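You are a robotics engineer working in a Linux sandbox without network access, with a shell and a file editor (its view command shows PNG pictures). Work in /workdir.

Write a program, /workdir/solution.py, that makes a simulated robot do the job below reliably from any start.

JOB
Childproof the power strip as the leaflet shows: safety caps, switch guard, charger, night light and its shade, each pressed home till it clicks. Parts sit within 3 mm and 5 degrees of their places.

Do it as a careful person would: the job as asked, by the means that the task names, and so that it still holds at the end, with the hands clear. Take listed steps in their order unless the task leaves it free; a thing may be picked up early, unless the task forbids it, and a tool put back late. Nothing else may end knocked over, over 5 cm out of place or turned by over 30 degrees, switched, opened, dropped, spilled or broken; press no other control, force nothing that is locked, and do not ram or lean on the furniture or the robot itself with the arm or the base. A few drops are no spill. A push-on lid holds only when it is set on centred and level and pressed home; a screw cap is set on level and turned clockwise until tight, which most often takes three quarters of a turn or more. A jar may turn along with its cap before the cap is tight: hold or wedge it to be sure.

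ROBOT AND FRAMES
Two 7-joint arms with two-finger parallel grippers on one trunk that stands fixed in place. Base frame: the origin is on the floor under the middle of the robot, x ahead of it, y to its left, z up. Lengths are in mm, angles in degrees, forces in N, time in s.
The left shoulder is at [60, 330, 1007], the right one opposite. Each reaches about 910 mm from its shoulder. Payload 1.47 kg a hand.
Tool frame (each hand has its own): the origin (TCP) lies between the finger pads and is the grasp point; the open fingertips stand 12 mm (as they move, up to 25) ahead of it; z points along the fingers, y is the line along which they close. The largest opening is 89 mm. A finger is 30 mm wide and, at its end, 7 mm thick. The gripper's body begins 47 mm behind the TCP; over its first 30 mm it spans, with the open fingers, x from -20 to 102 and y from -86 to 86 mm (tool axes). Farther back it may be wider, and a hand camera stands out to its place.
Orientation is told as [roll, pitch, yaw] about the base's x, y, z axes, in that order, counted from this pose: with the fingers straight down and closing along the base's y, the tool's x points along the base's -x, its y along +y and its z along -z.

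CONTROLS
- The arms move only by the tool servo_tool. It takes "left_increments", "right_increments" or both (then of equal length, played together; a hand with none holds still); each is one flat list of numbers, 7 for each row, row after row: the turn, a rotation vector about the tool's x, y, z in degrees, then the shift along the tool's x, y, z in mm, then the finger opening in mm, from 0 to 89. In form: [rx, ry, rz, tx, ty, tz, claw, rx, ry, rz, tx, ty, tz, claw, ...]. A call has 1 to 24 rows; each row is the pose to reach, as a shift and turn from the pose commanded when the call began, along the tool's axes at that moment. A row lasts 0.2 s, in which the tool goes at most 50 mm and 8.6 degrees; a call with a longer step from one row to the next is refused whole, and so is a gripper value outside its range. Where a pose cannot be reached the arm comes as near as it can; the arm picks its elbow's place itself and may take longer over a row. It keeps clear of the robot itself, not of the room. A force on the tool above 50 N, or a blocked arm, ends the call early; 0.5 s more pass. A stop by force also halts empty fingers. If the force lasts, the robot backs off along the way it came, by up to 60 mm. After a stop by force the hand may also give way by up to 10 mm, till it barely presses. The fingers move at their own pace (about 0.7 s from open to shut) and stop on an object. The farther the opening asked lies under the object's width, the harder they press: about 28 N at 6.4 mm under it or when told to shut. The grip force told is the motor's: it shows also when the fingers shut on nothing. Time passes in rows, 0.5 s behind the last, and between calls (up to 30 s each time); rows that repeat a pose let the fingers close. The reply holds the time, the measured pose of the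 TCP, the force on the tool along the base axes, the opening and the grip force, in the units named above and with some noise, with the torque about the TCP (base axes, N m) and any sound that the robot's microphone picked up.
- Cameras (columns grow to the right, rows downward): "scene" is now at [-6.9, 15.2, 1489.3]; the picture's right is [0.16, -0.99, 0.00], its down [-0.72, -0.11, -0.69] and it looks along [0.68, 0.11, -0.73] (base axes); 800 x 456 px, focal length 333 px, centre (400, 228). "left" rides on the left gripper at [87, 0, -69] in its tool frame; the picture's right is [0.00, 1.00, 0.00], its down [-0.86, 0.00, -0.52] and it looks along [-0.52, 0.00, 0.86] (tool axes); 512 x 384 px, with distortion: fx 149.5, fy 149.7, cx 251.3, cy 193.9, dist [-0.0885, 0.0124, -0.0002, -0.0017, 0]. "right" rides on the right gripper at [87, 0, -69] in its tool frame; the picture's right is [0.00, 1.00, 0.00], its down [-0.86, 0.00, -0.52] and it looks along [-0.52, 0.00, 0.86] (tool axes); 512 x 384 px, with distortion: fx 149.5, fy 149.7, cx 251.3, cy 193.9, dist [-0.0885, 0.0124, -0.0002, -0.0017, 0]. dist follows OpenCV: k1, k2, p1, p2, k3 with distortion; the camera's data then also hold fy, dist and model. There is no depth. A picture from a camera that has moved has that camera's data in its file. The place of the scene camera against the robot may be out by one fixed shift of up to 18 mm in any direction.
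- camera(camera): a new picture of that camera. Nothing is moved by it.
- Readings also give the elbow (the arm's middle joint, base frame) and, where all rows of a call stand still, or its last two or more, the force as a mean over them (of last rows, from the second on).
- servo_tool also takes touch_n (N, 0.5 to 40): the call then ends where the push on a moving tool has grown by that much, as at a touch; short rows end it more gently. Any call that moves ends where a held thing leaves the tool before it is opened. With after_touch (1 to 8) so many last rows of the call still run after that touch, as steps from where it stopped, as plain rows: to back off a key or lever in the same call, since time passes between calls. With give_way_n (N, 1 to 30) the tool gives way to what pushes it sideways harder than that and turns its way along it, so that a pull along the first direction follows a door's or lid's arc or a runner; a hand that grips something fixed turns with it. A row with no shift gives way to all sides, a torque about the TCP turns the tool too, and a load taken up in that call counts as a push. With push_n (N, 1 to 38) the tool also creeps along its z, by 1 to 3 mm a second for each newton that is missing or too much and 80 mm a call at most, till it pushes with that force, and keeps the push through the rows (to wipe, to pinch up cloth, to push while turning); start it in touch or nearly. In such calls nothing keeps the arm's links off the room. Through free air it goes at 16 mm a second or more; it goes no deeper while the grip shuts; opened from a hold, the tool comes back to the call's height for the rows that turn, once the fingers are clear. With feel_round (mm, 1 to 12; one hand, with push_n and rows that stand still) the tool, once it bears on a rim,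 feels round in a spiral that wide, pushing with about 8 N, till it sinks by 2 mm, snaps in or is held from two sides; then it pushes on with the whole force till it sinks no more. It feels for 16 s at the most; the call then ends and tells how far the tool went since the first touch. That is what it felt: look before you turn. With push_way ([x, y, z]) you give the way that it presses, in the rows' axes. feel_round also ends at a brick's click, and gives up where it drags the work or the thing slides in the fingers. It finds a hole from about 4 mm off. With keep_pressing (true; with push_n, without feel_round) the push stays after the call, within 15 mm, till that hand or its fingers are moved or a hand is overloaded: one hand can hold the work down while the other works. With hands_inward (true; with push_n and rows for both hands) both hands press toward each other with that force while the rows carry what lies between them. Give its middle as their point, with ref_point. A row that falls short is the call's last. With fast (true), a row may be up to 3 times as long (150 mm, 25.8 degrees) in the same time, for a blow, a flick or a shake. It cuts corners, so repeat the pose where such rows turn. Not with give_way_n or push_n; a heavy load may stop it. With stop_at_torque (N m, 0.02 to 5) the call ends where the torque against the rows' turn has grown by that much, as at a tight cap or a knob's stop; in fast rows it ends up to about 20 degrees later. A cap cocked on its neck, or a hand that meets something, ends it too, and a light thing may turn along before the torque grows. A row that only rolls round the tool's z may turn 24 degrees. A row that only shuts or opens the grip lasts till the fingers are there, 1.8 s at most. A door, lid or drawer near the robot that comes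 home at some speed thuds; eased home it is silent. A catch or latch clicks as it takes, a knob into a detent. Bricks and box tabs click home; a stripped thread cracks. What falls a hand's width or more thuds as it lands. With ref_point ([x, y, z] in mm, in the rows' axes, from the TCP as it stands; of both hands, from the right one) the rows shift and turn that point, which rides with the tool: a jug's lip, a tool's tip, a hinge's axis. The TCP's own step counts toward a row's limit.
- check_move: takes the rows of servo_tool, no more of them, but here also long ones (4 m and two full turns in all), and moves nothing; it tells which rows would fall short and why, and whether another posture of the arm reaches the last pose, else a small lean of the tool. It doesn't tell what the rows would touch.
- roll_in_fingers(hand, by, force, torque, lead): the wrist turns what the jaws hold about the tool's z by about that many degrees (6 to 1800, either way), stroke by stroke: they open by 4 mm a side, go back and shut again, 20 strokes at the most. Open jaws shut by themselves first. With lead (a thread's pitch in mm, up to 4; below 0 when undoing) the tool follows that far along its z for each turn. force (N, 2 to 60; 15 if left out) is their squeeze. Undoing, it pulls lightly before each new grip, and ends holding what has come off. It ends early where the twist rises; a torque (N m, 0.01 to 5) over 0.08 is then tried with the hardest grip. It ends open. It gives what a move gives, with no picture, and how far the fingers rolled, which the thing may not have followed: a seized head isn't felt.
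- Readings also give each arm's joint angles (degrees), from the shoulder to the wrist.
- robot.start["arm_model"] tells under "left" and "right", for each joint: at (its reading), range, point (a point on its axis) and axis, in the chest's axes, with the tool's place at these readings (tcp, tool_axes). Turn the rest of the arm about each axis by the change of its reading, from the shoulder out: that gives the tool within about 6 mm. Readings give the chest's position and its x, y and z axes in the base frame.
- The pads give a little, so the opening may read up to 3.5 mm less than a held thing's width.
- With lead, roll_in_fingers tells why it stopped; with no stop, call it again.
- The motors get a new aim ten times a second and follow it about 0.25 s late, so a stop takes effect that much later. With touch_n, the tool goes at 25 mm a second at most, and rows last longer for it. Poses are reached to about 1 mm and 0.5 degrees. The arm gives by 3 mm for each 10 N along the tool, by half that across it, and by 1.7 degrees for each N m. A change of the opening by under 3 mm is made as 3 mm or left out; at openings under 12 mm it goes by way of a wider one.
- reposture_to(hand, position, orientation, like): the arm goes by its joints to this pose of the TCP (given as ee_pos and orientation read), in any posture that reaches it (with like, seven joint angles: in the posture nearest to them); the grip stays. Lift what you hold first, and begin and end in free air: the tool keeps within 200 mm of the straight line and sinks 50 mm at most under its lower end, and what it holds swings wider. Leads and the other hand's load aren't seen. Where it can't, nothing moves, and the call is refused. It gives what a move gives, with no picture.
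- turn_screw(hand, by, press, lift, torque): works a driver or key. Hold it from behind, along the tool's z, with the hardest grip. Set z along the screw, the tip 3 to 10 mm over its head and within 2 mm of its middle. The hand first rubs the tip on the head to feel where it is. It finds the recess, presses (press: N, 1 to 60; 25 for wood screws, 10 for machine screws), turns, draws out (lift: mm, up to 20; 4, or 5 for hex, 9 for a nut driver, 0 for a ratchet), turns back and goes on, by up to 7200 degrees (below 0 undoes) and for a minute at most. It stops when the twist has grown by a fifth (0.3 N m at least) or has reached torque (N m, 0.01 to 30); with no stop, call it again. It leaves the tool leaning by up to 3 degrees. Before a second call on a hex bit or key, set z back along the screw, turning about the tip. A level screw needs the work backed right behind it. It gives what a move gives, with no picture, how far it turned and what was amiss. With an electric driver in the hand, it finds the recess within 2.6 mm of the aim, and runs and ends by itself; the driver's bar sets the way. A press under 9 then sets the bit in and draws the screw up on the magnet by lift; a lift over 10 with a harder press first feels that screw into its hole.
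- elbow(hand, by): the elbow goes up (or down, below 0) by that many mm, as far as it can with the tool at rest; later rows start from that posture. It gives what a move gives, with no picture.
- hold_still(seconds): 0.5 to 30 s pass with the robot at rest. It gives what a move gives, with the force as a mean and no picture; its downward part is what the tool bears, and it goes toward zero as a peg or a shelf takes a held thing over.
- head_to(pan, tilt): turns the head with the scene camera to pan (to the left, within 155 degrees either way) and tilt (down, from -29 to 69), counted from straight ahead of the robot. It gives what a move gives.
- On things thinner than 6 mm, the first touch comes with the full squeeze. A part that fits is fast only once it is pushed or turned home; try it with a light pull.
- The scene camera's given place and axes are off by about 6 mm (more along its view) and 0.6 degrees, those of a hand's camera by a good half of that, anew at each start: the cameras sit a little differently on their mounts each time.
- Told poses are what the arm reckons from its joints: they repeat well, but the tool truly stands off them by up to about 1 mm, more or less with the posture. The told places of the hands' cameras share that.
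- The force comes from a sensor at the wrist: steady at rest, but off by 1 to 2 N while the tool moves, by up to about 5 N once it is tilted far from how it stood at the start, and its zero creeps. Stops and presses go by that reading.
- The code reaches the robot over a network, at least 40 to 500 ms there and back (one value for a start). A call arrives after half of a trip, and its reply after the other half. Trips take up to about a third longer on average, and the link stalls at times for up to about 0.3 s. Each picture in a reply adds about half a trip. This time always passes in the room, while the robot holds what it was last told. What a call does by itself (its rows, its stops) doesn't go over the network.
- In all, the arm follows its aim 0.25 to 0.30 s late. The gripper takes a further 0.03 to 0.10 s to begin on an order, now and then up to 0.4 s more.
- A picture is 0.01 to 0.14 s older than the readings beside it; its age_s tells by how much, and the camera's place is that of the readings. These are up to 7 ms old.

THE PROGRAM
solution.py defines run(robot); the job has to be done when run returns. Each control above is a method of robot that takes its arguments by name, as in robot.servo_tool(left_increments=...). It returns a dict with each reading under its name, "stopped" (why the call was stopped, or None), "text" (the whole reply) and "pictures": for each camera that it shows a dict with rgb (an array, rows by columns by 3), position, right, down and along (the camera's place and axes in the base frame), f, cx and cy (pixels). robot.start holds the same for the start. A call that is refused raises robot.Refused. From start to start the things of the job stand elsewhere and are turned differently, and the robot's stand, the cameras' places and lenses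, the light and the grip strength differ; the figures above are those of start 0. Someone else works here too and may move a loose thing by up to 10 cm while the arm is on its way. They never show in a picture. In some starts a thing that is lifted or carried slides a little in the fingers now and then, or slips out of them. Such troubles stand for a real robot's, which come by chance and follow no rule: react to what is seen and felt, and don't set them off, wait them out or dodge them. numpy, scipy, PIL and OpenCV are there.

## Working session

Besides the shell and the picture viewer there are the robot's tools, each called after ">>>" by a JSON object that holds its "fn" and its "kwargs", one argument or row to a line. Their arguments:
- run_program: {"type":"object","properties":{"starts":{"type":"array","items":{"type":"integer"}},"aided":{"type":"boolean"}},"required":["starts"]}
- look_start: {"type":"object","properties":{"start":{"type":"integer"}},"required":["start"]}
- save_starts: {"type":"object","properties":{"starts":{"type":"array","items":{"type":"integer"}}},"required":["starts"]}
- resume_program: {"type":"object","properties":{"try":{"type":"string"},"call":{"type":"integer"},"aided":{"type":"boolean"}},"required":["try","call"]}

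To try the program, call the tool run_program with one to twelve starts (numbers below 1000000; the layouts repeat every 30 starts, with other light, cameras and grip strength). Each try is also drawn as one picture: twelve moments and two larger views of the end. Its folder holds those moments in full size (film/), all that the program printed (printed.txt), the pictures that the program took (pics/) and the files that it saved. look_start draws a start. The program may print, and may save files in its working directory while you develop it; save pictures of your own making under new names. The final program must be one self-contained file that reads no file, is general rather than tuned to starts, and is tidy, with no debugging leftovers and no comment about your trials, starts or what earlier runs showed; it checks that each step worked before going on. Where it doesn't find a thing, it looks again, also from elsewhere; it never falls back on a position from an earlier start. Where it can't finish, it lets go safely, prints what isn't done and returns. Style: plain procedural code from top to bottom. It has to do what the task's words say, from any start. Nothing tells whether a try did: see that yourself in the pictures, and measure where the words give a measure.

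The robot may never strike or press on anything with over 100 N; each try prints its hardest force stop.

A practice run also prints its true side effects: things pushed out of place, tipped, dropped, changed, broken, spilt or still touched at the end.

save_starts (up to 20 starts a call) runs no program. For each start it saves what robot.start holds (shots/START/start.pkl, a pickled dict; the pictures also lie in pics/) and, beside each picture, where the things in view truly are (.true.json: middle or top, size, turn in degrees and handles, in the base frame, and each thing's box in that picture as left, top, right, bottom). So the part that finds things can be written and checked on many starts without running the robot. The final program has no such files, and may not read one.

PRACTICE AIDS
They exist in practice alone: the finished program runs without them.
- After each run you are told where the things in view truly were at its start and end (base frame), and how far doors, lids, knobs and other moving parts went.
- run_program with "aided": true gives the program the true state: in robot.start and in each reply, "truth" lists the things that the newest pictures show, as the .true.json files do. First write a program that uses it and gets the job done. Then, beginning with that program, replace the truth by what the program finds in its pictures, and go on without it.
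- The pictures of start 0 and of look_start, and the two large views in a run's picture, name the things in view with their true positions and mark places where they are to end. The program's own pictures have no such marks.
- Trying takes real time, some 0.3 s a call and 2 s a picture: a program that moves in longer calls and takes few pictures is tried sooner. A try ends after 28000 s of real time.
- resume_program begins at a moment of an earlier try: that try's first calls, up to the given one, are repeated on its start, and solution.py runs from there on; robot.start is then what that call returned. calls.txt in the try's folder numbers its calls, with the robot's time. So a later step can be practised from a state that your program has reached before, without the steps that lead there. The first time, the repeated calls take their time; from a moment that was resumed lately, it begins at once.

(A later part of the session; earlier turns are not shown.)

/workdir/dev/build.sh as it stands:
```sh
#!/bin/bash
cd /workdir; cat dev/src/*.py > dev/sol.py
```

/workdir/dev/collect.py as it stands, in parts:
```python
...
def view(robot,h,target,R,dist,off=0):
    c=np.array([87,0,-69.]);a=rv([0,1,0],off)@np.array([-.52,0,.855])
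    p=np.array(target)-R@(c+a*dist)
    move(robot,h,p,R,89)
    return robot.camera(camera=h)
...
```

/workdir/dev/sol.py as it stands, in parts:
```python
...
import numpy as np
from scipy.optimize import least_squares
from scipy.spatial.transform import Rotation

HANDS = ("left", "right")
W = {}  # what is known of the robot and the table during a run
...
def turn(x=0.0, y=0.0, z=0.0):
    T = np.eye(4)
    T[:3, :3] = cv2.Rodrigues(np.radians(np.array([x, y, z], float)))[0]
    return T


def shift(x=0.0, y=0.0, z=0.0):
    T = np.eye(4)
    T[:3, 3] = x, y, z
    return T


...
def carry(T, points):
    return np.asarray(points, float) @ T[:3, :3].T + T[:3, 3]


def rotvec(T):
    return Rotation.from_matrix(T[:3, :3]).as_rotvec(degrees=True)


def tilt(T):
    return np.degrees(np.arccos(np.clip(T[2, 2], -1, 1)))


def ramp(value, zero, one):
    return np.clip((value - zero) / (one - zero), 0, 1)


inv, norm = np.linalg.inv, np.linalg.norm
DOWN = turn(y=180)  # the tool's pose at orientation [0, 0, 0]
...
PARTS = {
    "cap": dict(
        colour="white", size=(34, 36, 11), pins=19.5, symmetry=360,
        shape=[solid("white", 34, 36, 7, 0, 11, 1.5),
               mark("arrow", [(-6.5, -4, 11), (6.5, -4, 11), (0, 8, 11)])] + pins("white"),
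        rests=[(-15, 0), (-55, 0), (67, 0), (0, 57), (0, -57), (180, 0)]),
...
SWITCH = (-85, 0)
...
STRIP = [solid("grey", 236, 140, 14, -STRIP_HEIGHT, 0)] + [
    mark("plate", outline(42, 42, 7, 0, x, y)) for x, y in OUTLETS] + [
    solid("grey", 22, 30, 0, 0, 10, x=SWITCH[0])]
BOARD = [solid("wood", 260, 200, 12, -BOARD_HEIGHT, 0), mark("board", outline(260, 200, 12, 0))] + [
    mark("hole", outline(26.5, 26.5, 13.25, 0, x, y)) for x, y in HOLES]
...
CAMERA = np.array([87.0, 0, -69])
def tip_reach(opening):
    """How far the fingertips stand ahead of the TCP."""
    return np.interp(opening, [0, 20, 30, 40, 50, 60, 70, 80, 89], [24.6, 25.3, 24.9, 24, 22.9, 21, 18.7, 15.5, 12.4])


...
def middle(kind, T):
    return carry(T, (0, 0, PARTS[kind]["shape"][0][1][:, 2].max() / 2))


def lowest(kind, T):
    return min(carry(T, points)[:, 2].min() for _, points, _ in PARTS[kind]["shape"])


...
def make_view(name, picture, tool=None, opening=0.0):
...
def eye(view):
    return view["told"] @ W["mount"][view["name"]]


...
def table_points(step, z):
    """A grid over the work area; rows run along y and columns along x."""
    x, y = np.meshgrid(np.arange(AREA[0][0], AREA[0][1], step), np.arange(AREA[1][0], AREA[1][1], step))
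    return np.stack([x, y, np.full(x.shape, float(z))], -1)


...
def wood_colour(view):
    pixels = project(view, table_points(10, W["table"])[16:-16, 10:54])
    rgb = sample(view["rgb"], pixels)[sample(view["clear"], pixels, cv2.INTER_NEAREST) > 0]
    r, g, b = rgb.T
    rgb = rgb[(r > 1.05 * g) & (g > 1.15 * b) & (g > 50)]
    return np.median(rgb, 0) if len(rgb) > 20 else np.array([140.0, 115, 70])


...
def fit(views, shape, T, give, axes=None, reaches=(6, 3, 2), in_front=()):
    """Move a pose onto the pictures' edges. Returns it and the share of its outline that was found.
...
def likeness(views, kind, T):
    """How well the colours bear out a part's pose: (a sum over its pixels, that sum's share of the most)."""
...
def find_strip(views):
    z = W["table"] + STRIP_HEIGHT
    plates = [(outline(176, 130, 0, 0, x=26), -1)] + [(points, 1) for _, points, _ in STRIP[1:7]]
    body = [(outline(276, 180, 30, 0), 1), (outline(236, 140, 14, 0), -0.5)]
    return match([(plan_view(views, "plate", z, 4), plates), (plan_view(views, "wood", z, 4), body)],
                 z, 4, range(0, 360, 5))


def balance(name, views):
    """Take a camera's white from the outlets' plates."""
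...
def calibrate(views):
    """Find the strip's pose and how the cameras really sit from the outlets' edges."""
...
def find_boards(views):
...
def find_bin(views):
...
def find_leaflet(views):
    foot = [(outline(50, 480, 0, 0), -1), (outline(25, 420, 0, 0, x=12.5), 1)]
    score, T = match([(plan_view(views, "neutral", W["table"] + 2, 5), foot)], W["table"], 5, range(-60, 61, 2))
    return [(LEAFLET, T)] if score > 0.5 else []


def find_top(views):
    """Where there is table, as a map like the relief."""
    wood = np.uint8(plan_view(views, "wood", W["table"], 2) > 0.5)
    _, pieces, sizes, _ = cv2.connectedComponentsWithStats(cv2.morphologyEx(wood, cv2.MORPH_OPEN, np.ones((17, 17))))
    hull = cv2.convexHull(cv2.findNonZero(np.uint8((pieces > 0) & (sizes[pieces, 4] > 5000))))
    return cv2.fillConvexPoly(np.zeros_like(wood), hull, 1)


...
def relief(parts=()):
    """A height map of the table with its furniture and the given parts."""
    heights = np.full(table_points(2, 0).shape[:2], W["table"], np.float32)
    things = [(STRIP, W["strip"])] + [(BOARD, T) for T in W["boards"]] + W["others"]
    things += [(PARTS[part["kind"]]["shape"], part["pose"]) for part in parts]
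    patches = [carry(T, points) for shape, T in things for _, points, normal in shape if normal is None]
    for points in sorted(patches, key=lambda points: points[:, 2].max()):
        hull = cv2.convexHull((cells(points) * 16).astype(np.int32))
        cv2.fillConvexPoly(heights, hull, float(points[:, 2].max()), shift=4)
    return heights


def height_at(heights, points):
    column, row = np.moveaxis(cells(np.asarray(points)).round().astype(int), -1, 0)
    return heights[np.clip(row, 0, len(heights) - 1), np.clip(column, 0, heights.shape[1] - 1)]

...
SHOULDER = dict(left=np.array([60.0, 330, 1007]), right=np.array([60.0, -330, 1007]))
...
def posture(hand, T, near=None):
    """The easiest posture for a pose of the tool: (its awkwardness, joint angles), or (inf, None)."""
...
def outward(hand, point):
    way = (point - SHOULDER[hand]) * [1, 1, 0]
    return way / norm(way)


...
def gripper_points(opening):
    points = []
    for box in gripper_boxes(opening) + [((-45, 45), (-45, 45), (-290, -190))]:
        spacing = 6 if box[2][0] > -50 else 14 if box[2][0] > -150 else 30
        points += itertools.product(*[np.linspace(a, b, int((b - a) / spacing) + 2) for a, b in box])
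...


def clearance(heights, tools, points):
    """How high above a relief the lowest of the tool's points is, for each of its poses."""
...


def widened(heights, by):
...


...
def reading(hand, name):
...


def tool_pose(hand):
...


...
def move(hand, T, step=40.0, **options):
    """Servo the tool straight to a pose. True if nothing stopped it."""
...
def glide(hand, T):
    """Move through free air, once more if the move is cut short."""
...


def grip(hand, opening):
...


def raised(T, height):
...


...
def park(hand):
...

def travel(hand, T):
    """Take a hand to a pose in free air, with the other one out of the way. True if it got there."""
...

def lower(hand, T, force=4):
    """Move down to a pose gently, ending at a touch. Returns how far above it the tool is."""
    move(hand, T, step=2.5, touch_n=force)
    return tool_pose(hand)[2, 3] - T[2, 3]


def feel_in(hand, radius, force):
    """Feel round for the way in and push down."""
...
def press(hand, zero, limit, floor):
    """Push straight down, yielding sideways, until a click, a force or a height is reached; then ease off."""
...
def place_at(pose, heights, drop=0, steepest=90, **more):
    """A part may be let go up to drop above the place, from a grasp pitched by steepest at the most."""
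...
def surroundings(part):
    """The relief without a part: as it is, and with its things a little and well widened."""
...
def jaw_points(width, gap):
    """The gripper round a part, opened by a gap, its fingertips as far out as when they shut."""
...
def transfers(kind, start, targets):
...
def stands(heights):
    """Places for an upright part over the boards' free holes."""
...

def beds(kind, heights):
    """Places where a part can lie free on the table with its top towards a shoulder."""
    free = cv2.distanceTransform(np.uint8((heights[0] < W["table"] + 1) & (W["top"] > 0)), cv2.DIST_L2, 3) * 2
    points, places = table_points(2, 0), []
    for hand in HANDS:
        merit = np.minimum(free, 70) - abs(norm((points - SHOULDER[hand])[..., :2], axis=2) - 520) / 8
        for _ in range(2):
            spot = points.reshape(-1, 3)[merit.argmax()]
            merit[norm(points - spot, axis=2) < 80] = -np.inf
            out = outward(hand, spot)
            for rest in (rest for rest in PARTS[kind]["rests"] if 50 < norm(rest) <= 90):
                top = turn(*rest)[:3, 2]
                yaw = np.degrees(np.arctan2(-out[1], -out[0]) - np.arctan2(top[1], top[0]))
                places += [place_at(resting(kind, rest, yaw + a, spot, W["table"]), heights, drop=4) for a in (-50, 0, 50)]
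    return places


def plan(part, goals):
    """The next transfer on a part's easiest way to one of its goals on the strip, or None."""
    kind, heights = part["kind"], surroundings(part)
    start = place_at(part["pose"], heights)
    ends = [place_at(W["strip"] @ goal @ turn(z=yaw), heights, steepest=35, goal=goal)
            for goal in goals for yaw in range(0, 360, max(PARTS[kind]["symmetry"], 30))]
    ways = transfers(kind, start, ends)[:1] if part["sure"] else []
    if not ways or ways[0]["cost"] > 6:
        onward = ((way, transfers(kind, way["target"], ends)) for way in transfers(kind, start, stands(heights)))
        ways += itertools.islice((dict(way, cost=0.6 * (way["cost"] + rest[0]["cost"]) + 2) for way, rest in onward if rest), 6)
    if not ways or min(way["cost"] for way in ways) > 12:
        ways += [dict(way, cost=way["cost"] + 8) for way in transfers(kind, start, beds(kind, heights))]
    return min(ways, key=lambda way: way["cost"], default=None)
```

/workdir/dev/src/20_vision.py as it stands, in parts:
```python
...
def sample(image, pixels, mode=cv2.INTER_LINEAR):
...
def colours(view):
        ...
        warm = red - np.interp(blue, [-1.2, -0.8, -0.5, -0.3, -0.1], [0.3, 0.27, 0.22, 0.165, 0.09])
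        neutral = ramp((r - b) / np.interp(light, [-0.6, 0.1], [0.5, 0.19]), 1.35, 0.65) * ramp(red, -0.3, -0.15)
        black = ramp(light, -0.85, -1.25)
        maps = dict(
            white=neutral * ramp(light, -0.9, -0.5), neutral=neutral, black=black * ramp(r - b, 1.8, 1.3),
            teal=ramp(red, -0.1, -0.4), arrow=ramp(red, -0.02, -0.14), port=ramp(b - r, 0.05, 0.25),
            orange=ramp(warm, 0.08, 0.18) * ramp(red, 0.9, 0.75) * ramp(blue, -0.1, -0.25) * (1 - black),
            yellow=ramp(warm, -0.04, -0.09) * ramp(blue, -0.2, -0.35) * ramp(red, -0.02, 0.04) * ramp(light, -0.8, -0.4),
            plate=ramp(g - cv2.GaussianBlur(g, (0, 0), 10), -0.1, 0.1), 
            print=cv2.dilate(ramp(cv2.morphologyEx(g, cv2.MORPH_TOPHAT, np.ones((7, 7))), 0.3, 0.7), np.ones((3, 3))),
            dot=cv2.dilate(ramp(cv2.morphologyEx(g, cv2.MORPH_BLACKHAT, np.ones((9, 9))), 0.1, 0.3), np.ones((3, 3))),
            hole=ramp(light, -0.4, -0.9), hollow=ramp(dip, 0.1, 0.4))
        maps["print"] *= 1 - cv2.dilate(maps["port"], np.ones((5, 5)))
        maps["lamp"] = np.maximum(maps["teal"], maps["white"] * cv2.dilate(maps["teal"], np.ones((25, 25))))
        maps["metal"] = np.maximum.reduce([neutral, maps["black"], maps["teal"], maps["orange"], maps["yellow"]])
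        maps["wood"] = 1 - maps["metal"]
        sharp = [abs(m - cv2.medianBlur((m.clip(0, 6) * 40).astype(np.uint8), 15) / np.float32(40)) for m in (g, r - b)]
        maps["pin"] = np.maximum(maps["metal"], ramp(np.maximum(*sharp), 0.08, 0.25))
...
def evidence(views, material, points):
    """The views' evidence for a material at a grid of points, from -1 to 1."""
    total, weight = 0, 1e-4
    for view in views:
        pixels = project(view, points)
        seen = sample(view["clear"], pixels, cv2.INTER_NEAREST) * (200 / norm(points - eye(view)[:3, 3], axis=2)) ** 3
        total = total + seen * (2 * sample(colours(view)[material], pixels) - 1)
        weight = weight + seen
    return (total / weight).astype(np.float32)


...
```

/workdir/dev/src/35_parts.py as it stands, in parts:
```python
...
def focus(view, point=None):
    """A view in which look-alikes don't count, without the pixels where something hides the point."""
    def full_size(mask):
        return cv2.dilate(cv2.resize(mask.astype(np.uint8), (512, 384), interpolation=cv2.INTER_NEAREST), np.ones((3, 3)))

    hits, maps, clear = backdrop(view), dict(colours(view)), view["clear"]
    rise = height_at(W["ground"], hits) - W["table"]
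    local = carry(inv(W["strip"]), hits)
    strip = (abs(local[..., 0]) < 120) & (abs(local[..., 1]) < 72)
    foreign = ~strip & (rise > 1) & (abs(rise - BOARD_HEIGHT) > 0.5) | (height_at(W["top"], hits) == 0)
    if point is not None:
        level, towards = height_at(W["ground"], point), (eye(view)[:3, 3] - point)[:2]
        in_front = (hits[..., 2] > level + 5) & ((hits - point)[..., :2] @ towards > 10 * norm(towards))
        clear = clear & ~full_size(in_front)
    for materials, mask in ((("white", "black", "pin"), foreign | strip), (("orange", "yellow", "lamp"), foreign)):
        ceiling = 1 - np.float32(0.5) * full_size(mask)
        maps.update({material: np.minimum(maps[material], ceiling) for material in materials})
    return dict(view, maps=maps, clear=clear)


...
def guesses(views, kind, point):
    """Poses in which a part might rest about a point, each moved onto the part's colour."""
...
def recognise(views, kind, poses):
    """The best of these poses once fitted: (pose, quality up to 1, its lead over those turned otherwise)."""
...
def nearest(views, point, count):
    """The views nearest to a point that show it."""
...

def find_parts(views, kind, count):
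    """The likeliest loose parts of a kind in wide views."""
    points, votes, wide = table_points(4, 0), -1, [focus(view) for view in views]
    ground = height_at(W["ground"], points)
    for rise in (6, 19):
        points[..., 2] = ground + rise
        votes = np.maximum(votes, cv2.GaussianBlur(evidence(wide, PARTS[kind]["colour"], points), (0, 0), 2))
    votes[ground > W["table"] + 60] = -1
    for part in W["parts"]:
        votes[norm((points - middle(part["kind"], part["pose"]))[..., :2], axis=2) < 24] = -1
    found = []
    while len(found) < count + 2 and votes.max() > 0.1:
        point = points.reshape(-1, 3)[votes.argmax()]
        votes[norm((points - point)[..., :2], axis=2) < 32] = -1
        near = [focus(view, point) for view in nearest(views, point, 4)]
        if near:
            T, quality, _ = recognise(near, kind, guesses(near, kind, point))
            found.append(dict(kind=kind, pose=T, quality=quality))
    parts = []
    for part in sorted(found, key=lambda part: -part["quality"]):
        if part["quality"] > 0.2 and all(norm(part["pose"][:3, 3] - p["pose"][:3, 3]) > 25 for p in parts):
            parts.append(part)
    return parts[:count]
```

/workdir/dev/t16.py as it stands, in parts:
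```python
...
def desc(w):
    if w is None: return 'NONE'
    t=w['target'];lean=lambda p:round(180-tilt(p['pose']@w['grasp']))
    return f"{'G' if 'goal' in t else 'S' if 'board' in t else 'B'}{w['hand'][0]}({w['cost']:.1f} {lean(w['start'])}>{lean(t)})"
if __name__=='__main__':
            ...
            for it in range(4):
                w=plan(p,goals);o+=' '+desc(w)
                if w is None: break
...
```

View /workdir/pics/a.png

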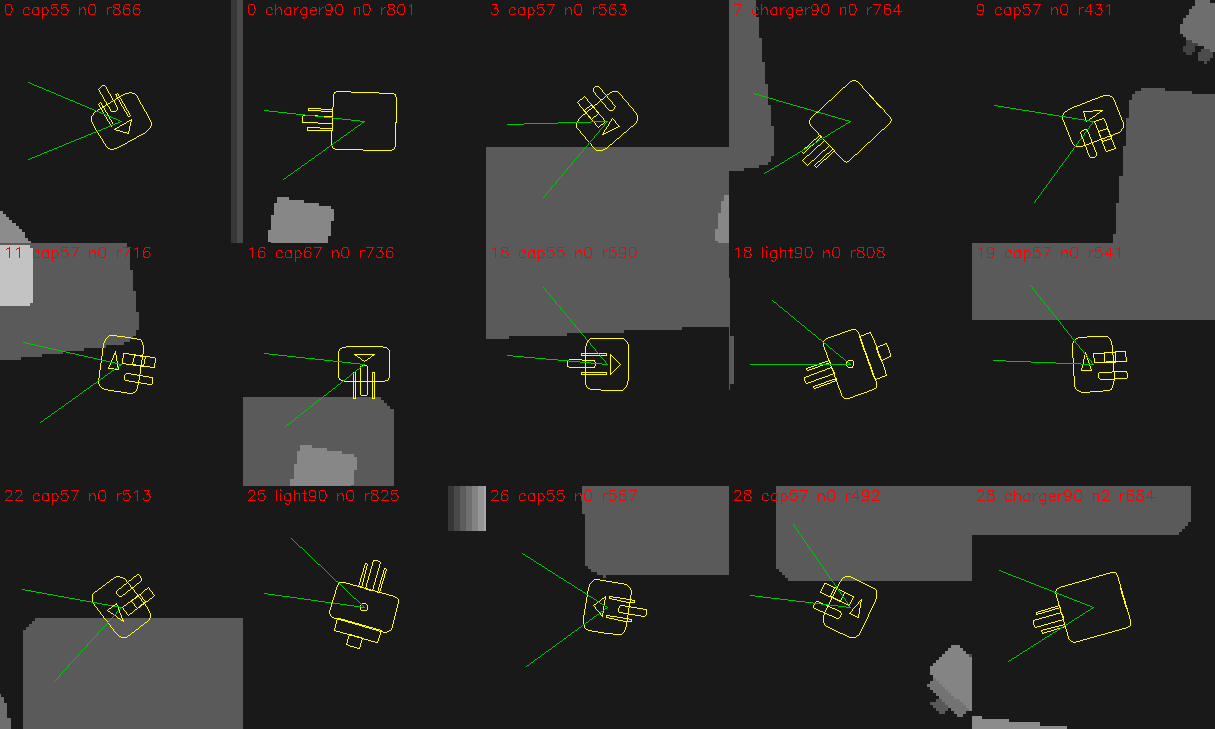

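```bash
cd /workdir; python - <<'E'
s=open('dev/src/50_plan.py').read()
a=s.index('def beds(');
s=s[:a]+'''def plan(part, goals):
    """The next transfer on a part's easiest way to one of its goals on the strip, or None."""
    kind, heights = part["kind"], surroundings(part)
    start = place_at(part["pose"], heights)
    seats = [(goal, goal @ turn(z=yaw)) for goal in goals for yaw in range(0, 360, max(PARTS[kind]["symmetry"], 30))]
    ends = [place_at(W["strip"] @ seat, heights, steepest=35, goal=goal, seat=seat) for goal, seat in seats]
    ways = transfers(kind, start, ends)[:1] if part["sure"] else []
    if not ways or ways[0]["cost"] > 6:
        onward = ((way, transfers(kind, way["target"], ends)) for way in transfers(kind, start, stands(heights)))
        ways += itertools.islice((dict(way, cost=0.6 * (way["cost"] + rest[0]["cost"]) + 2) for way, rest in onward if rest), 6)
    return min((way for way in ways if way["cost"] < 10), key=lambda way: way["cost"], default=None)


@functools.cache
def surface(kind):
    """Points all over a part's outside."""
    points = []
    for _, corners, normal in PARTS[kind]["shape"]:
        if normal is None:
            a, b, c = corners[ConvexHull(corners).simplices].transpose(1, 0, 2)
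            points += [a + (b - a) * i / 12 + (c - a) * j / 12 for i in range(13) for j in range(13 - i)]
    points = np.vstack(points)
    return points[np.unique((points / 1.5).round(), axis=0, return_index=True)[1]]


def pinches(part, heights):
    """Rough grips on a part that no pad can lie flat on, the firmest first: (cost, tool pose, width)."""
    cloud, centre, found = carry(part["pose"], surface(part["kind"])), middle(part["kind"], part["pose"]), []
    level_axis = part["pose"][:3, abs(part["pose"][2, :2]).argmin()]
    for yaw in np.degrees(np.arctan2(level_axis[1], level_axis[0])) + np.arange(0, 360, 15):
        ahead, closing = turn(z=yaw)[:3, :2].T
        across = (cloud - centre) @ closing
        width = round(np.ptp(across))
        for pitch, x in itertools.product(range(-60, 61, 15), range(-18, 19, 6)):
            spot = centre + closing * (across.max() + across.min()) / 2 + ahead * x
            T = shift(*spot) @ turn(z=yaw) @ turn(y=pitch) @ DOWN @ shift(z=10 - tip_reach(width))
            T = raised(T, max(1.2 - clearance(heights[1], T, jaw_points(width, 9)), 0))
            x, y, z = carry(inv(T), cloud).T
            between = np.c_[x, y, z][(abs(x) < 15) & (z < tip_reach(width)) & (z > -12)]
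            if len(between) > 10 and np.ptp(between[:, 1]) > width - 4:
                ends = [between[s * between[:, 1] > (s * between[:, 1]).max() - 0.8] for s in (1, -1)]
                skew = norm((ends[0].mean(0) - ends[1].mean(0))[::2]) / width
                pad = min(len(end) for end in ends)
                found.append((6 * skew + (width - np.ptp(between[:, 1])) + 3 / pad ** 0.5 + (pitch / 50) ** 2, T, width))
    return sorted(found, key=lambda entry: entry[0])


def free_spots(hand, heights):
    """Two spots on the bare table within easy reach."""
    room = 2 * cv2.distanceTransform(np.uint8((heights < W["table"] + 1) & (W["top"] > 0)), cv2.DIST_L2, 3)
    points = table_points(2, W["table"])
    merit = np.minimum(room, 70) - abs(norm((points - SHOULDER[hand])[..., :2], axis=2) - 500) / 8
    first = points.reshape(-1, 3)[merit.argmax()]
    merit[norm(points - first, axis=2) < 80] = -np.inf
    return first, points.reshape(-1, 3)[merit.argmax()]


def bed(part, hand, grasp, width, heights):
    """Where to lay a held part down so that it lies free, its top up or towards the shoulder: (cost, pose)."""
    kind, best = part["kind"], (np.inf, None)
    closing = (part["pose"] @ grasp)[:3, 1]
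    rolls = (0, -45, 45, -90, 90) if tilt(part["pose"]) > 110 else (0,)
    for spot, roll, yaw in itertools.product(free_spots(hand, heights[0]), rolls, range(0, 360, 30)):
        T = turn(z=yaw) @ turn(*(roll * closing)) @ part["pose"]
        T = shift(*(spot - middle(kind, T))[:2], spot[2] - lowest(kind, T)) @ T
        lack, lean = max(1.5 - clearance(heights[2], T @ grasp, jaw_points(width, 12)), 0), 180 - tilt(T @ grasp)
        cost = 3 * T[:3, 2] @ outward(hand, spot) + abs(tilt(T) - 90) / 8 * (len(rolls) > 1) + lack / 3 + (lean / 45) ** 2
        if cost < best[0] and lack < 8 and lean < 65:
            cost += 0.15 * posture(hand, raised(T @ grasp, 25))[0]
            best = min(best, (cost, raised(T, lack)), key=lambda entry: entry[0])
    return best


def plan_shunt(part, passed):
    """A transfer that takes a part out of an awkward spot, passing over so many ways of gripping it; or None."""
    heights, tried = surroundings(part), []
    for (cost, T, width), hand in itertools.product(pinches(part, heights), HANDS):
        spare = shift(*(5 * outward(hand, T[:3, 3])))
        if all(abs(T[:3, 1] @ axis) < 0.99 for axis in tried) and posture(hand, spare @ raised(T, 20))[0] < np.inf:
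            grasp = inv(part["pose"]) @ T
            pose = bed(part, hand, grasp, width, heights)[1]
            if pose is not None and len(tried) < passed:
                tried.append(T[:3, 1])
            elif pose is not None:
                return dict(cost=cost, hand=hand, grasp=grasp, width=width, start=place_at(part["pose"], heights),
                            target=place_at(pose, heights, rough=True))
    return None
'''
open('dev/src/50_plan.py','w').write(s)
s=open('dev/src/00_head.py').read()
s=s.replace('from scipy.optimize import least_squares\n','from scipy.spatial import ConvexHull\n')
open('dev/src/00_head.py','w').write(s)
s=open('dev/t16.py').read()
s=s.replace("w=plan(p,goals);","w=plan(p,goals) or plan_shunt(p,0);").replace("{lean(t)})\"","{lean(t)}{' w%d'%w['width'] if 'rough' in t else ''})\"")
open('dev/t16.py','w').write(s)
E
bash dev/build.sh; cd dev; python t16.py 0 3 7 9 11 16 18 19 22 24 25 26 28 | sed 's/|[a-z]*0 G[lr]([^)]*) //g'; python -c "
from sol import *
print([len(surface(k)) for k in PARTS])"
```

```text
0 b1 |ca55 Br(1.9 60>60 w34) Sl(7.1 5>60) Gl(1.7 0>0) |ca57 Br(0.3 0>0 w36) Gl(5.4 57>0) |ch90 Br(0.6 15>15 w38) Sl(8.6 60>30) Gl(1.1 0>0) |li46 Gl(3.4 46>0) 8 s
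3 b2 |ca55 Gr(5.9 40>15) |ca57 Br(0.8 15>15 w36) Gr(4.2 42>15) |ch77 Sr(6.6 32>45) Gr(2.0 15>15) |li46 Gl(3.1 46>0) 7 s
7 b2 |ca57 Gr(4.8 57>0) |ch90 Br(0.7 30>30 w38) Sr(5.0 60>30) Gr(1.3 0>0) |li90 Sl(5.2 45>45) Gl(1.2 0>0) 10 s
9 b1 |ca57 Gl(4.9 42>15) |ca57 Gr(3.6 57>0) |ca57 Br(0.9 0>0 w36) Sr(5.0 57>0) Gl(1.9 0>0) 6 s
11 b2 |ca57 Sl(7.1 57>0) Gl(1.6 0>0) |ca57 Br(0.9 0>0 w36) Gr(4.2 42>15) 5 s
16 b2 |ca16 Gl(3.6 22>15) |ca55 Gl(3.3 55>0) |ca67 Br(2.7 15>15 w37) Sr(6.4 67>0) Gl(3.5 15>15) 5 s
18 b2 |ca55 Bl(1.0 0>0 w34) Gl(3.2 55>0) |ca57 Gr(4.1 42>15) |li90 Bl(0.6 30>30 w42) Sl(5.5 45>45) Gl(2.0 15>15) 7 s
19 b2 |ca57 Gl(6.2 57>0) |ca57 Bl(0.9 0>0 w36) Gl(3.5 57>0) |ca57 Sr(7.0 12>45) Gr(1.7 0>0) |ch90 Sr(5.7 30>60) Gr(2.0 15>15) |li48 Gl(3.5 33>15) 10 s
22 b2 |ca16 Gl(2.0 16>0) |ca57 Sr(6.7 57>0) Gl(2.0 0>0) |ca57 Br(1.2 0>0 w36) Gr(4.2 57>0) |li90 Bl(0.3 0>0 w42) Sl(5.0 60>30) Gl(1.1 0>0) 9 s
24 b2 |ca57 Sl(7.0 3>60) Gl(1.8 0>0) |ca57 Sr(8.8 57>0) Gr(3.3 15>15) |li135 Bl(0.3 0>45 w42) Sl(6.1 45>45) Gl(3.0 15>15) 9 s
25 b0 |ca57 Gl(3.5 57>0) |ca57 Gl(4.2 42>15) |gu0 Br(0.4 15>15 w30) Gl(5.7 30>30) |li90 Bl(2.1 60>60 w46) Bl(0.3 0>0 w42) Bl(0.3 0>0 w42) Bl(0.3 0>0 w42) 5 s
26 b1 |ca16 Gl(1.8 16>0) |ca55 Bl(1.0 0>0 w34) Gl(3.4 55>0) |ca0 Sr(5.5 0>0) Gl(4.1 15>15) |gu0 Sr(4.1 15>15) Gl(1.7 0>0) |li90 Sl(6.1 45>45) Gl(2.5 0>0) 11 s
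28 b2 |ca57 Bl(1.2 0>0 w36) Gl(3.3 57>0) |ca67 Gr(5.1 52>15) |ca57 Gr(4.9 42>15) |ch90 Br(0.3 0>0 w38) Sr(5.0 60>30) Gr(1.3 0>0) |li90 Sl(5.5 45>45) Gl(1.9 0>0) 11 s
[1690, 1240, 1962, 2998, 2687]
```

```bash
cd /workdir; python - <<'E'
s=open('dev/src/20_vision.py').read()
s=s.replace('''        total = total + seen * (2 * sample''','''        if "level" in view:
            seen *= sample(view["level"], pixels / 2, cv2.INTER_NEAREST) <= np.maximum(points[..., 2], W["table"])
        total = total + seen * (2 * sample''')
s=s.replace('0.1, 0.1), \n','0.1, 0.1),\n')
open('dev/src/20_vision.py','w').write(s)
s=open('dev/src/35_parts.py').read()
s=s.replace('return dict(view, maps=maps, clear=clear)','return dict(view, maps=maps, clear=clear, level=(hits[..., 2] - 1).astype(np.float32))')
a=s.index('def find_parts(')
s=s[:a]+'''def find_parts(views, kind, count, allowed=True):
    """The likeliest parts of a kind that these views show and that aren't known yet."""
    points, votes, wide = table_points(4, 0), -1, [focus(view) for view in views]
    ground = height_at(W["ground"], points)
    for rise in (6, 19):
        points[..., 2] = ground + rise
        votes = np.maximum(votes, cv2.GaussianBlur(evidence(wide, PARTS[kind]["colour"], points), (0, 0), 2))
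    votes[(ground > W["table"] + 60) | (height_at(W["top"], points) == 0) | ~np.array(allowed)] = -1
    for part in W["parts"]:
        votes[norm((points - middle(part["kind"], part["pose"]))[..., :2], axis=2) < 28] = -1
    found = []
    while len(found) < count + 2 and votes.max() > 0.05:
        point, vote = points.reshape(-1, 3)[votes.argmax()], votes.max()
        votes[norm((points - point)[..., :2], axis=2) < 32] = -1
        near = [focus(view, point) for view in nearest(views, point, 4)]
        if near:
            T, quality, _ = recognise(near, kind, guesses(near, kind, point))
            found.append(dict(kind=kind, pose=T, quality=quality + vote / 2, seat=None))
    parts = []
    for part in sorted(found, key=lambda part: -part["quality"]):
        if part["quality"] > 0.25 and all(norm(part["pose"][:3, 3] - p["pose"][:3, 3]) > 25 for p in parts + W["parts"]):
            parts.append(part)
    return parts[:count]
'''
open('dev/src/35_parts.py','w').write(s)
E
bash dev/build.sh; cat dev/t13.py; cd dev; python t13.py 2>&1 | tail -40
```

```text
from tv import *
for s in STARTS:
    V,T=full(s);S=[v for v in V if v['tag'] in('survey','cal')];W['parts']=[];t0=time.time();o=[]
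    for k,n in(('guard',1),('shade',1),('light',1),('charger',1),('cap',4)):
        P=find_parts(S,k,n+1);W['parts']+=P[:n]
        for p in P:
            c=carry(p['pose'],(0,0,CZ[k]));t=min([t for t in T if t['name'].endswith(k)],key=lambda t:norm(c-t['centre']));e=norm(c-t['centre'])
            o.append('%s %.2f%s'%(k[:3],p['quality'],'' if e<3 else ' e%d'%e if e<30 else ' FALSE@%d,%d'%tuple(c[:2])))
    print(s,round(time.time()-t0),'s',' | '.join(o))
0 10 s gua 1.38 | sha 1.37 | lig 1.19 | cha 0.66 | cap 1.25 | cap 1.16 | cap 1.02 | cap 0.93
1 10 s gua 1.32 | sha 1.37 | lig 1.20 | cha 0.45 e20 | cap 1.34 | cap 1.26 | cap 1.11
3 10 s gua 1.36 | sha 1.37 | lig 1.23 | cha 0.73 | cap 1.25 | cap 1.23 | cap 1.16 | cap 0.70
7 9 s gua 1.34 | sha 1.40 | lig 1.29 | cha 1.05 | cap 1.23 | cap 1.23 | cap 1.23 | cap 0.76
13 11 s gua 1.28 | sha 1.41 | lig 1.15 | cha 0.57 e19 | cap 1.22 | cap 1.06 | cap 0.93 | cap 0.29
16 9 s gua 1.35 | sha 1.42 | lig 1.23 | cha 0.64 e19 | cap 1.27 | cap 1.26 | cap 0.68 | cap 0.39
19 10 s gua 1.33 | sha 1.40 | lig 1.24 | cha 0.90 | cap 1.25 | cap 1.18 | cap 1.14 | cap 0.81
21 10 s gua 1.34 | gua 0.76 FALSE@555,-779 | sha 1.45 | lig 0.68 | cha 0.75 | cha 0.39 FALSE@712,-256 | cap 1.04 | cap 0.88 | cap 0.76 | cap 0.74
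24 10 s gua 1.30 | sha 1.40 | lig 1.26 | cha 0.65 | cap 1.19 | cap 1.15 | cap 1.07
28 8 s gua 1.37 | sha 1.40 | lig 1.15 | cha 1.22 | cap 1.29 | cap 1.20 | cap 1.18 | cap 0.82
```

```bash
cd /workdir; cat > dev/src/55_look.py <<'E'

# ----------------------------------------------------------------- looking

COUNTS = dict(guard=1, shade=1, light=1, charger=1, cap=4)


def take_view(hand):
    picture = W["robot"].camera(camera=hand)["pictures"][hand]
    return make_view(hand, picture, tool_pose(hand), float(reading(hand, "grip_width")))


def update_relief():
    W["ground"] = relief()
    W["bulk"] = widened(W["ground"], 50)
    for part in W["parts"]:
        if part["seat"] is not None:
            part["pose"] = W["strip"] @ part["seat"]


def aimed(hand, point, lean, spin, across, up):
    """A turn of the tool, and the line of sight on which its camera then has a point."""
    out = outward(hand, point)
    T = turn(z=np.degrees(np.arctan2(out[1], out[0]))) @ turn(y=-lean) @ turn(z=spin) @ DOWN
    return T, (T @ turn(y=up - 31) @ turn(x=across))[:3, 2]


def look(point, earlier=(), part=None, nearest_range=110):
    """A close view of a point, from a side that the earlier views lack. None if there is no way to it."""
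    heights, hiding, options = widened(relief(W["parts"]), 8), surroundings(part)[0], []
    lines = [(point - eye(view)[:3, 3]) / norm(point - eye(view)[:3, 3]) for view in earlier]
    for hand, *angles in itertools.product(HANDS, (0, 20, 45), range(60, 301, 60), (-25, 0, 25), (15, 35)):
        T, sight = aimed(hand, point, *angles)
        ranges = nearest_range + np.arange(0, 121, 15)
        tools = np.array([shift(*(point - r * sight - carry(T, CAMERA))) @ T for r in ranges])
        clear = np.flatnonzero(clearance(heights, tools, gripper_points(89)) > 20)
        if len(clear):
            path = point - np.outer(np.arange(6, 120, 4), sight)
            cost = ranges[clear[0]] / 60 + abs(np.degrees(np.arccos(-sight[2])) - 28) / 20
            cost += 3 * (height_at(hiding, path) > path[:, 2]).any() + sum(ramp(sight @ line, 0.6, 1) * 3 for line in lines)
            cost += norm(tools[clear[0], :3, 3] - W["aim"][hand][:3, 3]) / 500
            options.append((cost + 0.2 * posture(hand, tools[clear[0]])[0], hand, tools[clear[0]]))
    for cost, hand, T in sorted(options, key=lambda option: option[0])[:4]:
        if cost < np.inf:
            grip(hand, 89)
            if travel(hand, T):
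                return take_view(hand)
    return None


def sweep(spots, height):
    """Wide views from over spots (x, y, lean) on each hand's side of the table."""
    views = []
    for hand in HANDS:
        grip(hand, 89)
        for x, y, lean in spots:
            T = turn(y=-lean) @ turn(z=180) @ DOWN
            T[:3, 3] = np.array([x, y * np.sign(SHOULDER[hand][1]), height]) - carry(T, CAMERA)
            if posture(hand, T)[0] < np.inf and travel(hand, T):
                views.append(take_view(hand))
    return views


def view_strip():
    """Views of the strip by each hand, with the camera on several sides of it."""
    views, point = [], carry(W["strip"], (26, 0, 0))
    for hand in HANDS:
        for lean, spin in ((20, 180), (10, 90), (0, 10), (10, 270)):
            T, sight = aimed(hand, point, lean, spin, 0, 14)
            T[:3, 3] = point - 185 * sight - carry(T, CAMERA)
            if posture(hand, T)[0] < np.inf and travel(hand, T):
                views.append(take_view(hand))
    return views


def map_table(views):
    W["boards"] = find_boards(views)
    W["others"] = find_bin(views) + find_leaflet(views)
    W["top"] = find_top(views)
    update_relief()


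def list_parts(views):
    """Add the parts that these views show to those that are known."""
    for kind, count in COUNTS.items():
        missing = count - sum(part["kind"] == kind for part in W["parts"])
        if missing > 0:
            W["parts"] += find_parts(views, kind, missing)


def survey():
    """Find the strip, calibrate the cameras on it and map the table. False if there is no strip."""
    views = []
    for spots in SWEEPS:
        views += sweep(spots, 1000)
        for hand in HANDS:
            white = np.median([wood_colour(view) for view in views if view["name"] == hand], 0) / [1.21, 1, 0.66]
            W["white"][hand] = white / white[1]
        score, strip = find_strip(views)
        if score > 0.35:
            break
    else:
        return False
    W["strip"] = strip
    map_table(views)
    close = view_strip()
    calibrate(close + [view for view in views if norm(eye(view)[:3, 3] - strip[:3, 3]) < 300])
    views += close
    for hand in HANDS:
        balance(hand, [view for view in views if view["name"] == hand])
    for view in views:
        view.pop("maps", None)
    map_table(views[:len(views) - len(close)])
    list_parts(views)
    return True


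SWEEPS = [[(590, 440, 20), (730, 420, 32), (730, 130, 32), (590, 130, 20)],
          [(480, 560, 10), (660, 600, 20), (800, 300, 35), (660, 280, 20), (480, 270, 10), (500, 40, 15)],
          [(560, 520, 15), (790, 500, 35), (640, 360, 20), (790, 180, 35), (640, 40, 20), (470, 170, 10)]]


def search():
    """Look over the whole table again, each time from other places."""
    W["searches"] += 1
    list_parts(sweep(SWEEPS[W["searches"] % len(SWEEPS)], 965))


def forget(part):
    W["parts"] = [other for other in W["parts"] if other is not part]


def inspect(part):
    """Find a part's pose from close by, following it if it has been moved. False if it isn't to be seen."""
    kind, views = part["kind"], []
    for _ in range(7):
        point = middle(kind, part["pose"])
        view = look(point, views, part)
        if view is None:
            break
        views.append(view)
        focused = [focus(view, point) for view in views]
        pose, quality, lead = recognise(focused, kind, guesses(focused, kind, point))
        if quality < 0.3 or likeness(focused[-1:], kind, pose)[1] < 0.1:
            forget(part)
            found = find_parts([view], kind, 1, norm((table_points(4, 0) - point)[..., :2], axis=2) < 150)
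            if not found:
                return False
            part.update(found[0])
            W["parts"].append(part)
            views = [view] if norm(middle(kind, part["pose"]) - point) < 30 else []
            continue
        part.update(pose=pose, quality=quality, sure=lead > 60, views=focused)
        if len(views) >= (2 if part["sure"] else 4):
            return True
    forget(part)
    return False
E
cat > dev/src/60_actions.py <<'E'

# ---------------------------------------------------------------- handling

def held_pose(hand):
    return tool_pose(hand) @ inv(W["held"]["grasp"])


def holding(hand):
    return abs(reading(hand, "grip_width") - W["held"]["width"]) < W["held"]["play"]


def let_go(hand, pose=None):
    """Open the fingers a little and rise clear. The part is taken to stay at the pose, if one is given."""
    part = W["held"]["part"]
    part["pose"] = held_pose(hand) if pose is None else pose
    W["held"] = None
    W["parts"].append(part)
    grip(hand, min(max(reading(hand, "grip_width"), 20) + 8, 89))
    glide(hand, raised(W["aim"][hand], 55))


def pick(part, way):
    """Take a part up. False if it has moved or isn't held."""
    hand, kind, width, rough = way["hand"], part["kind"], way["width"], "rough" in way["target"]
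    tool, heights = part["pose"] @ way["grasp"], way["start"]["heights"]
    gap = next((g for g in (16, 12) if clearance(heights[1], tool, jaw_points(width, g)) > 0.5), 9 if rough else 7)
    above = carry(part["pose"], surface(kind))[:, 2].max() - carry(tool, jaw_points(width, gap))[:, 2].min()
    if not travel(hand, raised(tool, above + 25)):
        return False
    grip(hand, min(width + gap, 89))
    view = focus(take_view(hand), middle(kind, part["pose"]))
    if likeness([view], kind, part["pose"])[1] < 0.1:
        return False
    part["pose"] = fit(part["views"] + [view], PARTS[kind]["shape"], part["pose"], (2, 2, 0, 0, 0, 2), reaches=(2, 2))[0]
    tool = part["pose"] @ way["grasp"]
    glide(hand, raised(tool, above + 4))
    if lower(hand, tool, step=5) > 3:
        glide(hand, raised(tool, above + 25))
        return False
    grip(hand, 0)
    off = inv(tool) @ tool_pose(hand)
    forget(part)
    W["held"] = dict(part=part, kind=kind, width=width, play=width - 12 if rough else 3.5,
                     grasp=way["grasp"] @ shift(off[0, 3], 0, off[2, 3]) @ turn(y=rotvec(off)[1]))
    if holding(hand):
        glide(hand, raised(W["aim"][hand], 60))
    if not holding(hand):
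        let_go(hand, part["pose"])
    return W["held"] is not None


def check_hold(hand, view):
    """Correct the grasp if the part has slid in the fingers."""
    shape, believed = PARTS[W["held"]["kind"]]["shape"], held_pose(hand)
    pose, share = fit([view], shape, believed, (3, 0, 3, 0, 5, 0), axes=tool_pose(hand))
    return pose, share


def in_view(hand, view):
    """What stands on the table or is held, as things that may hide others, far ones first."""
    parts = W["parts"] + ([dict(W["held"], pose=held_pose(hand))] if W["held"] else [])
    things = [(PARTS[part["kind"]]["shape"], part["pose"]) for part in parts]
    things = [thing for thing in things if norm(thing[1][:3, 3] - eye(view)[:3, 3]) < 350]
    return sorted(things, key=lambda thing: -norm(thing[1][:3, 3] - eye(view)[:3, 3]))


def relocate_strip(hand, view):
    W["strip"], share = fit([view], STRIP, W["strip"], (5, 5, 0, 0, 0, 3), reaches=(4, 2, 2), in_front=in_view(hand, view))
    update_relief()
    return share


def carry_over(hand, pose, height):
    """Bring the held part over a pose. If it is lost on the way, open the hand and return False."""
    if travel(hand, raised(pose @ W["held"]["grasp"], height)) and holding(hand):
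        return True
    if not holding(hand):
        let_go(hand)
    return False


def put_down(hand, target):
    """Stand the held part in a board's hole, or lay it on the table."""
    pose, held = target["pose"], W["held"]
    if not carry_over(hand, pose, 50):
        return
    if "board" in target:
        view, board = take_view(hand), W["boards"][target["board"]]
        check_hold(hand, view)
        seen = fit([view], BOARD, board, (4, 4, 0, 0, 0, 1), reaches=(4, 2, 2), in_front=in_view(hand, view))[0]
        pose = seen @ inv(board) @ pose
    tool = pose @ held["grasp"]
    tool = raised(tool, max(1.4 - clearance(target["heights"][1], tool, jaw_points(held["width"], 7)), 0))
    glide(hand, raised(tool, 26))
    if lower(hand, tool, force=3) > 8 and "board" in target:
        feel_in(hand, 5, 10)
    let_go(hand, pose)


def press_on_top(hand, part):
    """Press a part that sits in its place home with the fingertips."""
    kind, T = part["kind"], W["aim"][hand].copy()
    opening, top = dict(cap=(0, 11), guard=(0, 18), charger=(0, 42), light=(13, 32), shade=(0, 33))[kind]
    grip(hand, opening)
    corner = -15 * np.sign(T[2, 0]) if abs(T[2, 0]) > 0.1 else 0
    T[:3, 3] += carry(part["pose"], (0, 0, top)) - carry(T, (corner, 0, tip_reach(opening)))
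    glide(hand, raised(T, 35))
    zero = reading(hand, "force")
    lower(hand, raised(T, -2))
    height = press(hand, zero, 45, T[2, 3] - 4) - T[2, 3]
    glide(hand, raised(T, 50))
    return height


def install(hand, target):
    """Push the held part into its place on the strip. True if it clicked home."""
    part, kind, clicks = W["held"]["part"], W["held"]["kind"], W["clicks"]
    lead = dict(guard=10, shade=15).get(kind, 20)
    if not carry_over(hand, W["strip"] @ target["seat"], lead + 25):
        return False
    for twist in (0, 3, -3):
        view = take_view(hand)
        relocate_strip(hand, view)
        check_hold(hand, view)
        home = W["strip"] @ target["seat"] @ turn(z=twist) @ W["held"]["grasp"]
        glide(hand, raised(home, lead + 5))
        zero = reading(hand, "force")
        above = lower(hand, raised(home, -1))
        if PARTS[kind]["pins"]:
            feel_in(hand, 4, 30)
        else:
            press(hand, zero, 20, home[2, 3] - 1)
        above = tool_pose(hand)[2, 3] - home[2, 3]
        if W["clicks"] > clicks or above < 0.5 * lead or not holding(hand):
            break
        glide(hand, raised(W["aim"][hand], lead + 25 - above))
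    else:
        return False
    let_go(hand, W["strip"] @ target["seat"])
    if W["clicks"] == clicks:
        press_on_top(hand, part)
    if W["clicks"] > clicks:
        part["seat"] = target["seat"]
    return W["clicks"] > clicks
E
cat > dev/src/70_run.py <<'E'

# ----------------------------------------------------------------- the job
# The leaflet's steps, with each part's place in the strip's frame.

STEPS = [("cap", [shift(-30, -34), shift(26, -34), shift(82, -34), shift(26, 34)]),
         ("guard", [shift(*SWITCH)]),
         ("charger", [shift(82, 34)]),
         ("light", [shift(-30, 34)]),
         ("shade", [shift(-30, 34, 24)])]


def advance(kind, goals):
    """Bring a loose part one step nearer to a goal. Returns the goal if it is home there."""
    loose = [part for part in W["parts"] if part["kind"] == kind and part["seat"] is None]
    if not loose:
        return search()
    part = max(loose, key=lambda part: part["pose"][2, 2] - part.get("rounds", 0) / 2 + 2 * (part is W["last"]))
    part["rounds"], W["last"] = part.get("rounds", 0) + 1, part
    if not inspect(part):
        return None
    way = plan(part, goals) or plan_shunt(part, 0)
    if way is None or not pick(part, way):
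        return None
    hand, target = way["hand"], way["target"]
    if "goal" not in target:
        put_down(hand, target)
    elif install(hand, target):
        return target["goal"]
    if W["held"]:
        put_down(hand, way["start"])
    return None


def run(robot):
    W.clear()
    W.update(robot=robot, readings=dict(robot.start), clicks=0, searches=0, held=None, last=None,
             table=740.0, strip=None, boards=[], others=[], parts=[], white={},
             mount={hand: np.eye(4) for hand in HANDS})
    W["aim"] = {hand: tool_pose(hand) for hand in HANDS}
    W["opening"] = {hand: 89.0 for hand in HANDS}
    update_relief()
    if not survey():
        print("Not done: the power strip was not found.")
        return
    for kind, goals in STEPS:
        for _ in range(3 + 4 * len(goals)):
            done = advance(kind, goals)
            goals = [goal for goal in goals if goal is not done]
            if not goals:
                break
        else:
            print(f"Not done: {len(goals)} {kind}")
    for hand in HANDS:
        park(hand)
E
python - <<'E'
s=open('dev/src/30_survey.py').read()
s=s.replace('''    things = [(STRIP, W["strip"])] + [(BOARD, T) for T in W["boards"]] + W["others"]
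''','''    things = [(STRIP, W["strip"])] * (W["strip"] is not None) + [(BOARD, T) for T in W["boards"]] + W["others"]
''')
open('dev/src/30_survey.py','w').write(s)
s=open('dev/src/40_motion.py').read()
s=s.replace('def lower(hand, T, force=4):','def lower(hand, T, force=4, step=2.5):').replace('move(hand, T, step=2.5, touch_n=force)','move(hand, T, step, touch_n=force)')
open('dev/src/40_motion.py','w').write(s)
E
cat > dev/dbg.py <<'E'

# ======================= development logging =======================
import pickle, time, traceback
np.set_printoptions(precision=1,suppress=True,linewidth=200)
LOG=open('log.txt','w',buffering=1);D=dict(depth=0,n=0,pics=0,truth=[],events=[])
CZ=dict(cap=-4.5,light=9.5,charger=11,guard=9,shade=16.5)
def L(*a): print('%6.1f'%W.get('readings',{}).get('t',0),'c%d'%D['n'],' '*D['depth']+' '.join(str(x) for x in a),file=LOG)
def yawof(T): return np.degrees(np.arctan2(T[1,0],T[0,0]))
def pd(kind,T):
    c=carry(T,(0,0,CZ[kind]));s=f'{kind}@{c} y{yawof(T):.0f} t{tilt(T):.0f}'
    tt=[t for t in D['truth'] if t['name'].endswith(kind)]
    if tt:
        t=min(tt,key=lambda t:norm(c-t['centre']));per=PARTS[kind]['symmetry']
        s+=f" ERR{c-t['centre']} dy{(yawof(T)-t['yaw']+per/2)%per-per/2:.0f} dt{tilt(T)-t['tilt']:.0f}"
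    return s
def sd():
    T=W['strip'];s=f'strip {T[:3,3]} y{yawof(T):.1f}'
    for t in D['truth']:
        if t['name']=='power strip': s+=f" true {t['centre'][:2]} {t['yaw']}"
    return s
class Proxy:
    def __init__(s,r): s.r=r;s.start=r.start;s.Refused=r.Refused
    def __getattr__(s,name):
        def call(**kw):
            D['n']+=1
            try: r=getattr(s.r,name)(**kw)
            except s.Refused as e: L('REFUSED',name,e);raise
            if name=='camera': D['truth']=r.get('truth',[]);D['pics']+=1;return r
            h=kw.get('hand') or ('left' if 'left_increments' in kw else 'right')
            o={k:v for k,v in kw.items() if k in('touch_n','push_n','feel_round','give_way_n')};F=np.array(r[h+'_force'])
            if o or r['stopped'] or r.get('heard') or norm(F)>4:
                L('.',name[:5],h[0],o,r[h+'_ee_pos'],r[h+'_orientation'],'F',F,'w',r[h+'_grip_width'],r.get('heard') or '',(r['stopped'] or '').replace('stopped in row','').split('; the comm')[0][:110],[v for k,v in r.items() if 'since' in k] or '')
            return r
        return call
def wrap(name,before=None,after=None):
    f=globals()[name]
    def g(*a,**k):
        if before: L(name,before(*a,**k))
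        D['depth']+=bool(before)
        try: r=f(*a,**k)
        finally: D['depth']-=bool(before)
        if after:
            s=after(r,*a,**k)
            if s is not None: L('>'+name,s)
        return r
    globals()[name]=g
def wd(w):
    if w is None: return 'NONE'
    t=w['target'];lean=lambda p:round(180-tilt(p['pose']@w['grasp']))
    return f"{'GOAL' if 'goal' in t else 'STAND' if 'board' in t else 'BED'} {w['hand']} cost {w['cost']:.1f} lean {lean(w['start'])}>{lean(t)} w{w['width']} to {t['pose'][:3,3]}"
def slim(v): return {k:(x.astype(np.uint8) if k=='rgb' else x) for k,x in v.items() if k in('name','told','tool','rgb','focal','centre','dist','clear')}
def state(): return {k:W.get(k) for k in('table','strip','boards','others','white','mount','top')}|dict(parts=[{k:p.get(k) for k in('kind','pose','seat')} for p in W['parts']],held=W['held'] and {k:W['held'][k] for k in('kind','grasp','width')})
def keep(r,hand):
    D['events'].append(pickle.dumps(dict(view=slim(r),n=D['n'],where=[f.name for f in traceback.extract_stack() if f.name!='g'][-5:-1],truth=D['truth'],state=state())))
wrap('take_view',after=keep)
wrap('survey',lambda:'',lambda r:sd()+' boards %d others %d'%(len(W['boards']),len(W['others'])))
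wrap('calibrate',after=lambda r,v:(round(r,2),len(v)))
wrap('find_strip',after=lambda r,v:round(r[0],2))
wrap('find_parts',after=lambda r,v,k,*a:[k]+['%.2f '%p['quality']+pd(k,p['pose']).split(' ERR')[0] for p in r])
wrap('search',lambda:'')
wrap('inspect',lambda p:p['kind'],lambda r,p:f"{r} {pd(p['kind'],p['pose'])} q{p['quality']:.2f} sure {p.get('sure')} views {len(p.get('views',[]))}")
wrap('plan',after=lambda r,*a:wd(r));wrap('plan_shunt',after=lambda r,*a:wd(r))
wrap('pick',lambda p,w:'',lambda r,p,w:f"{r} {pd(p['kind'],p['pose'])} w {reading(w['hand'],'grip_width')}")
wrap('travel',after=lambda r,h,T:None if r else f'FAILED {h} {T[:3,3]} at {tool_pose(h)[:3,3]}')
wrap('swing',after=lambda r,h,T:None if r else f'no way {h} {T[:3,3]}')
wrap('relocate_strip',after=lambda r,*a:f'{r:.2f} '+sd())
wrap('check_hold',after=lambda r,h,v:f"believed {pd(W['held']['kind'],held_pose(h))} || fit {r[1]:.2f} {pd(W['held']['kind'],r[0])}")
wrap('lower',after=lambda r,*a,**k:round(r,1))
wrap('put_down',lambda *a:'');wrap('install',lambda h,t:t['seat'][:3,3],lambda r,*a:r);wrap('press_on_top',lambda *a:'',lambda r,*a:round(r,1))
_run=run
def run(robot):
    t0=time.process_time()
    try: _run(Proxy(robot))
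    except Exception: L(traceback.format_exc());raise
    finally:
        pickle.dump(D['events'],open('views.pkl','wb'));print('calls',D['n'],'pics',D['pics'],'cpu',round(time.process_time()-t0),'fitted',sum(p['seat'] is not None for p in W['parts']))
E
cat > dev/mk.sh <<'E'
#!/bin/bash
cd /workdir; bash dev/build.sh; cat dev/sol.py dev/dbg.py > solution.py; python -m pyflakes dev/sol.py 2>/dev/null; python -c "import ast;ast.parse(open('solution.py').read())"
E
bash dev/mk.sh
```

```text
(no output)
```

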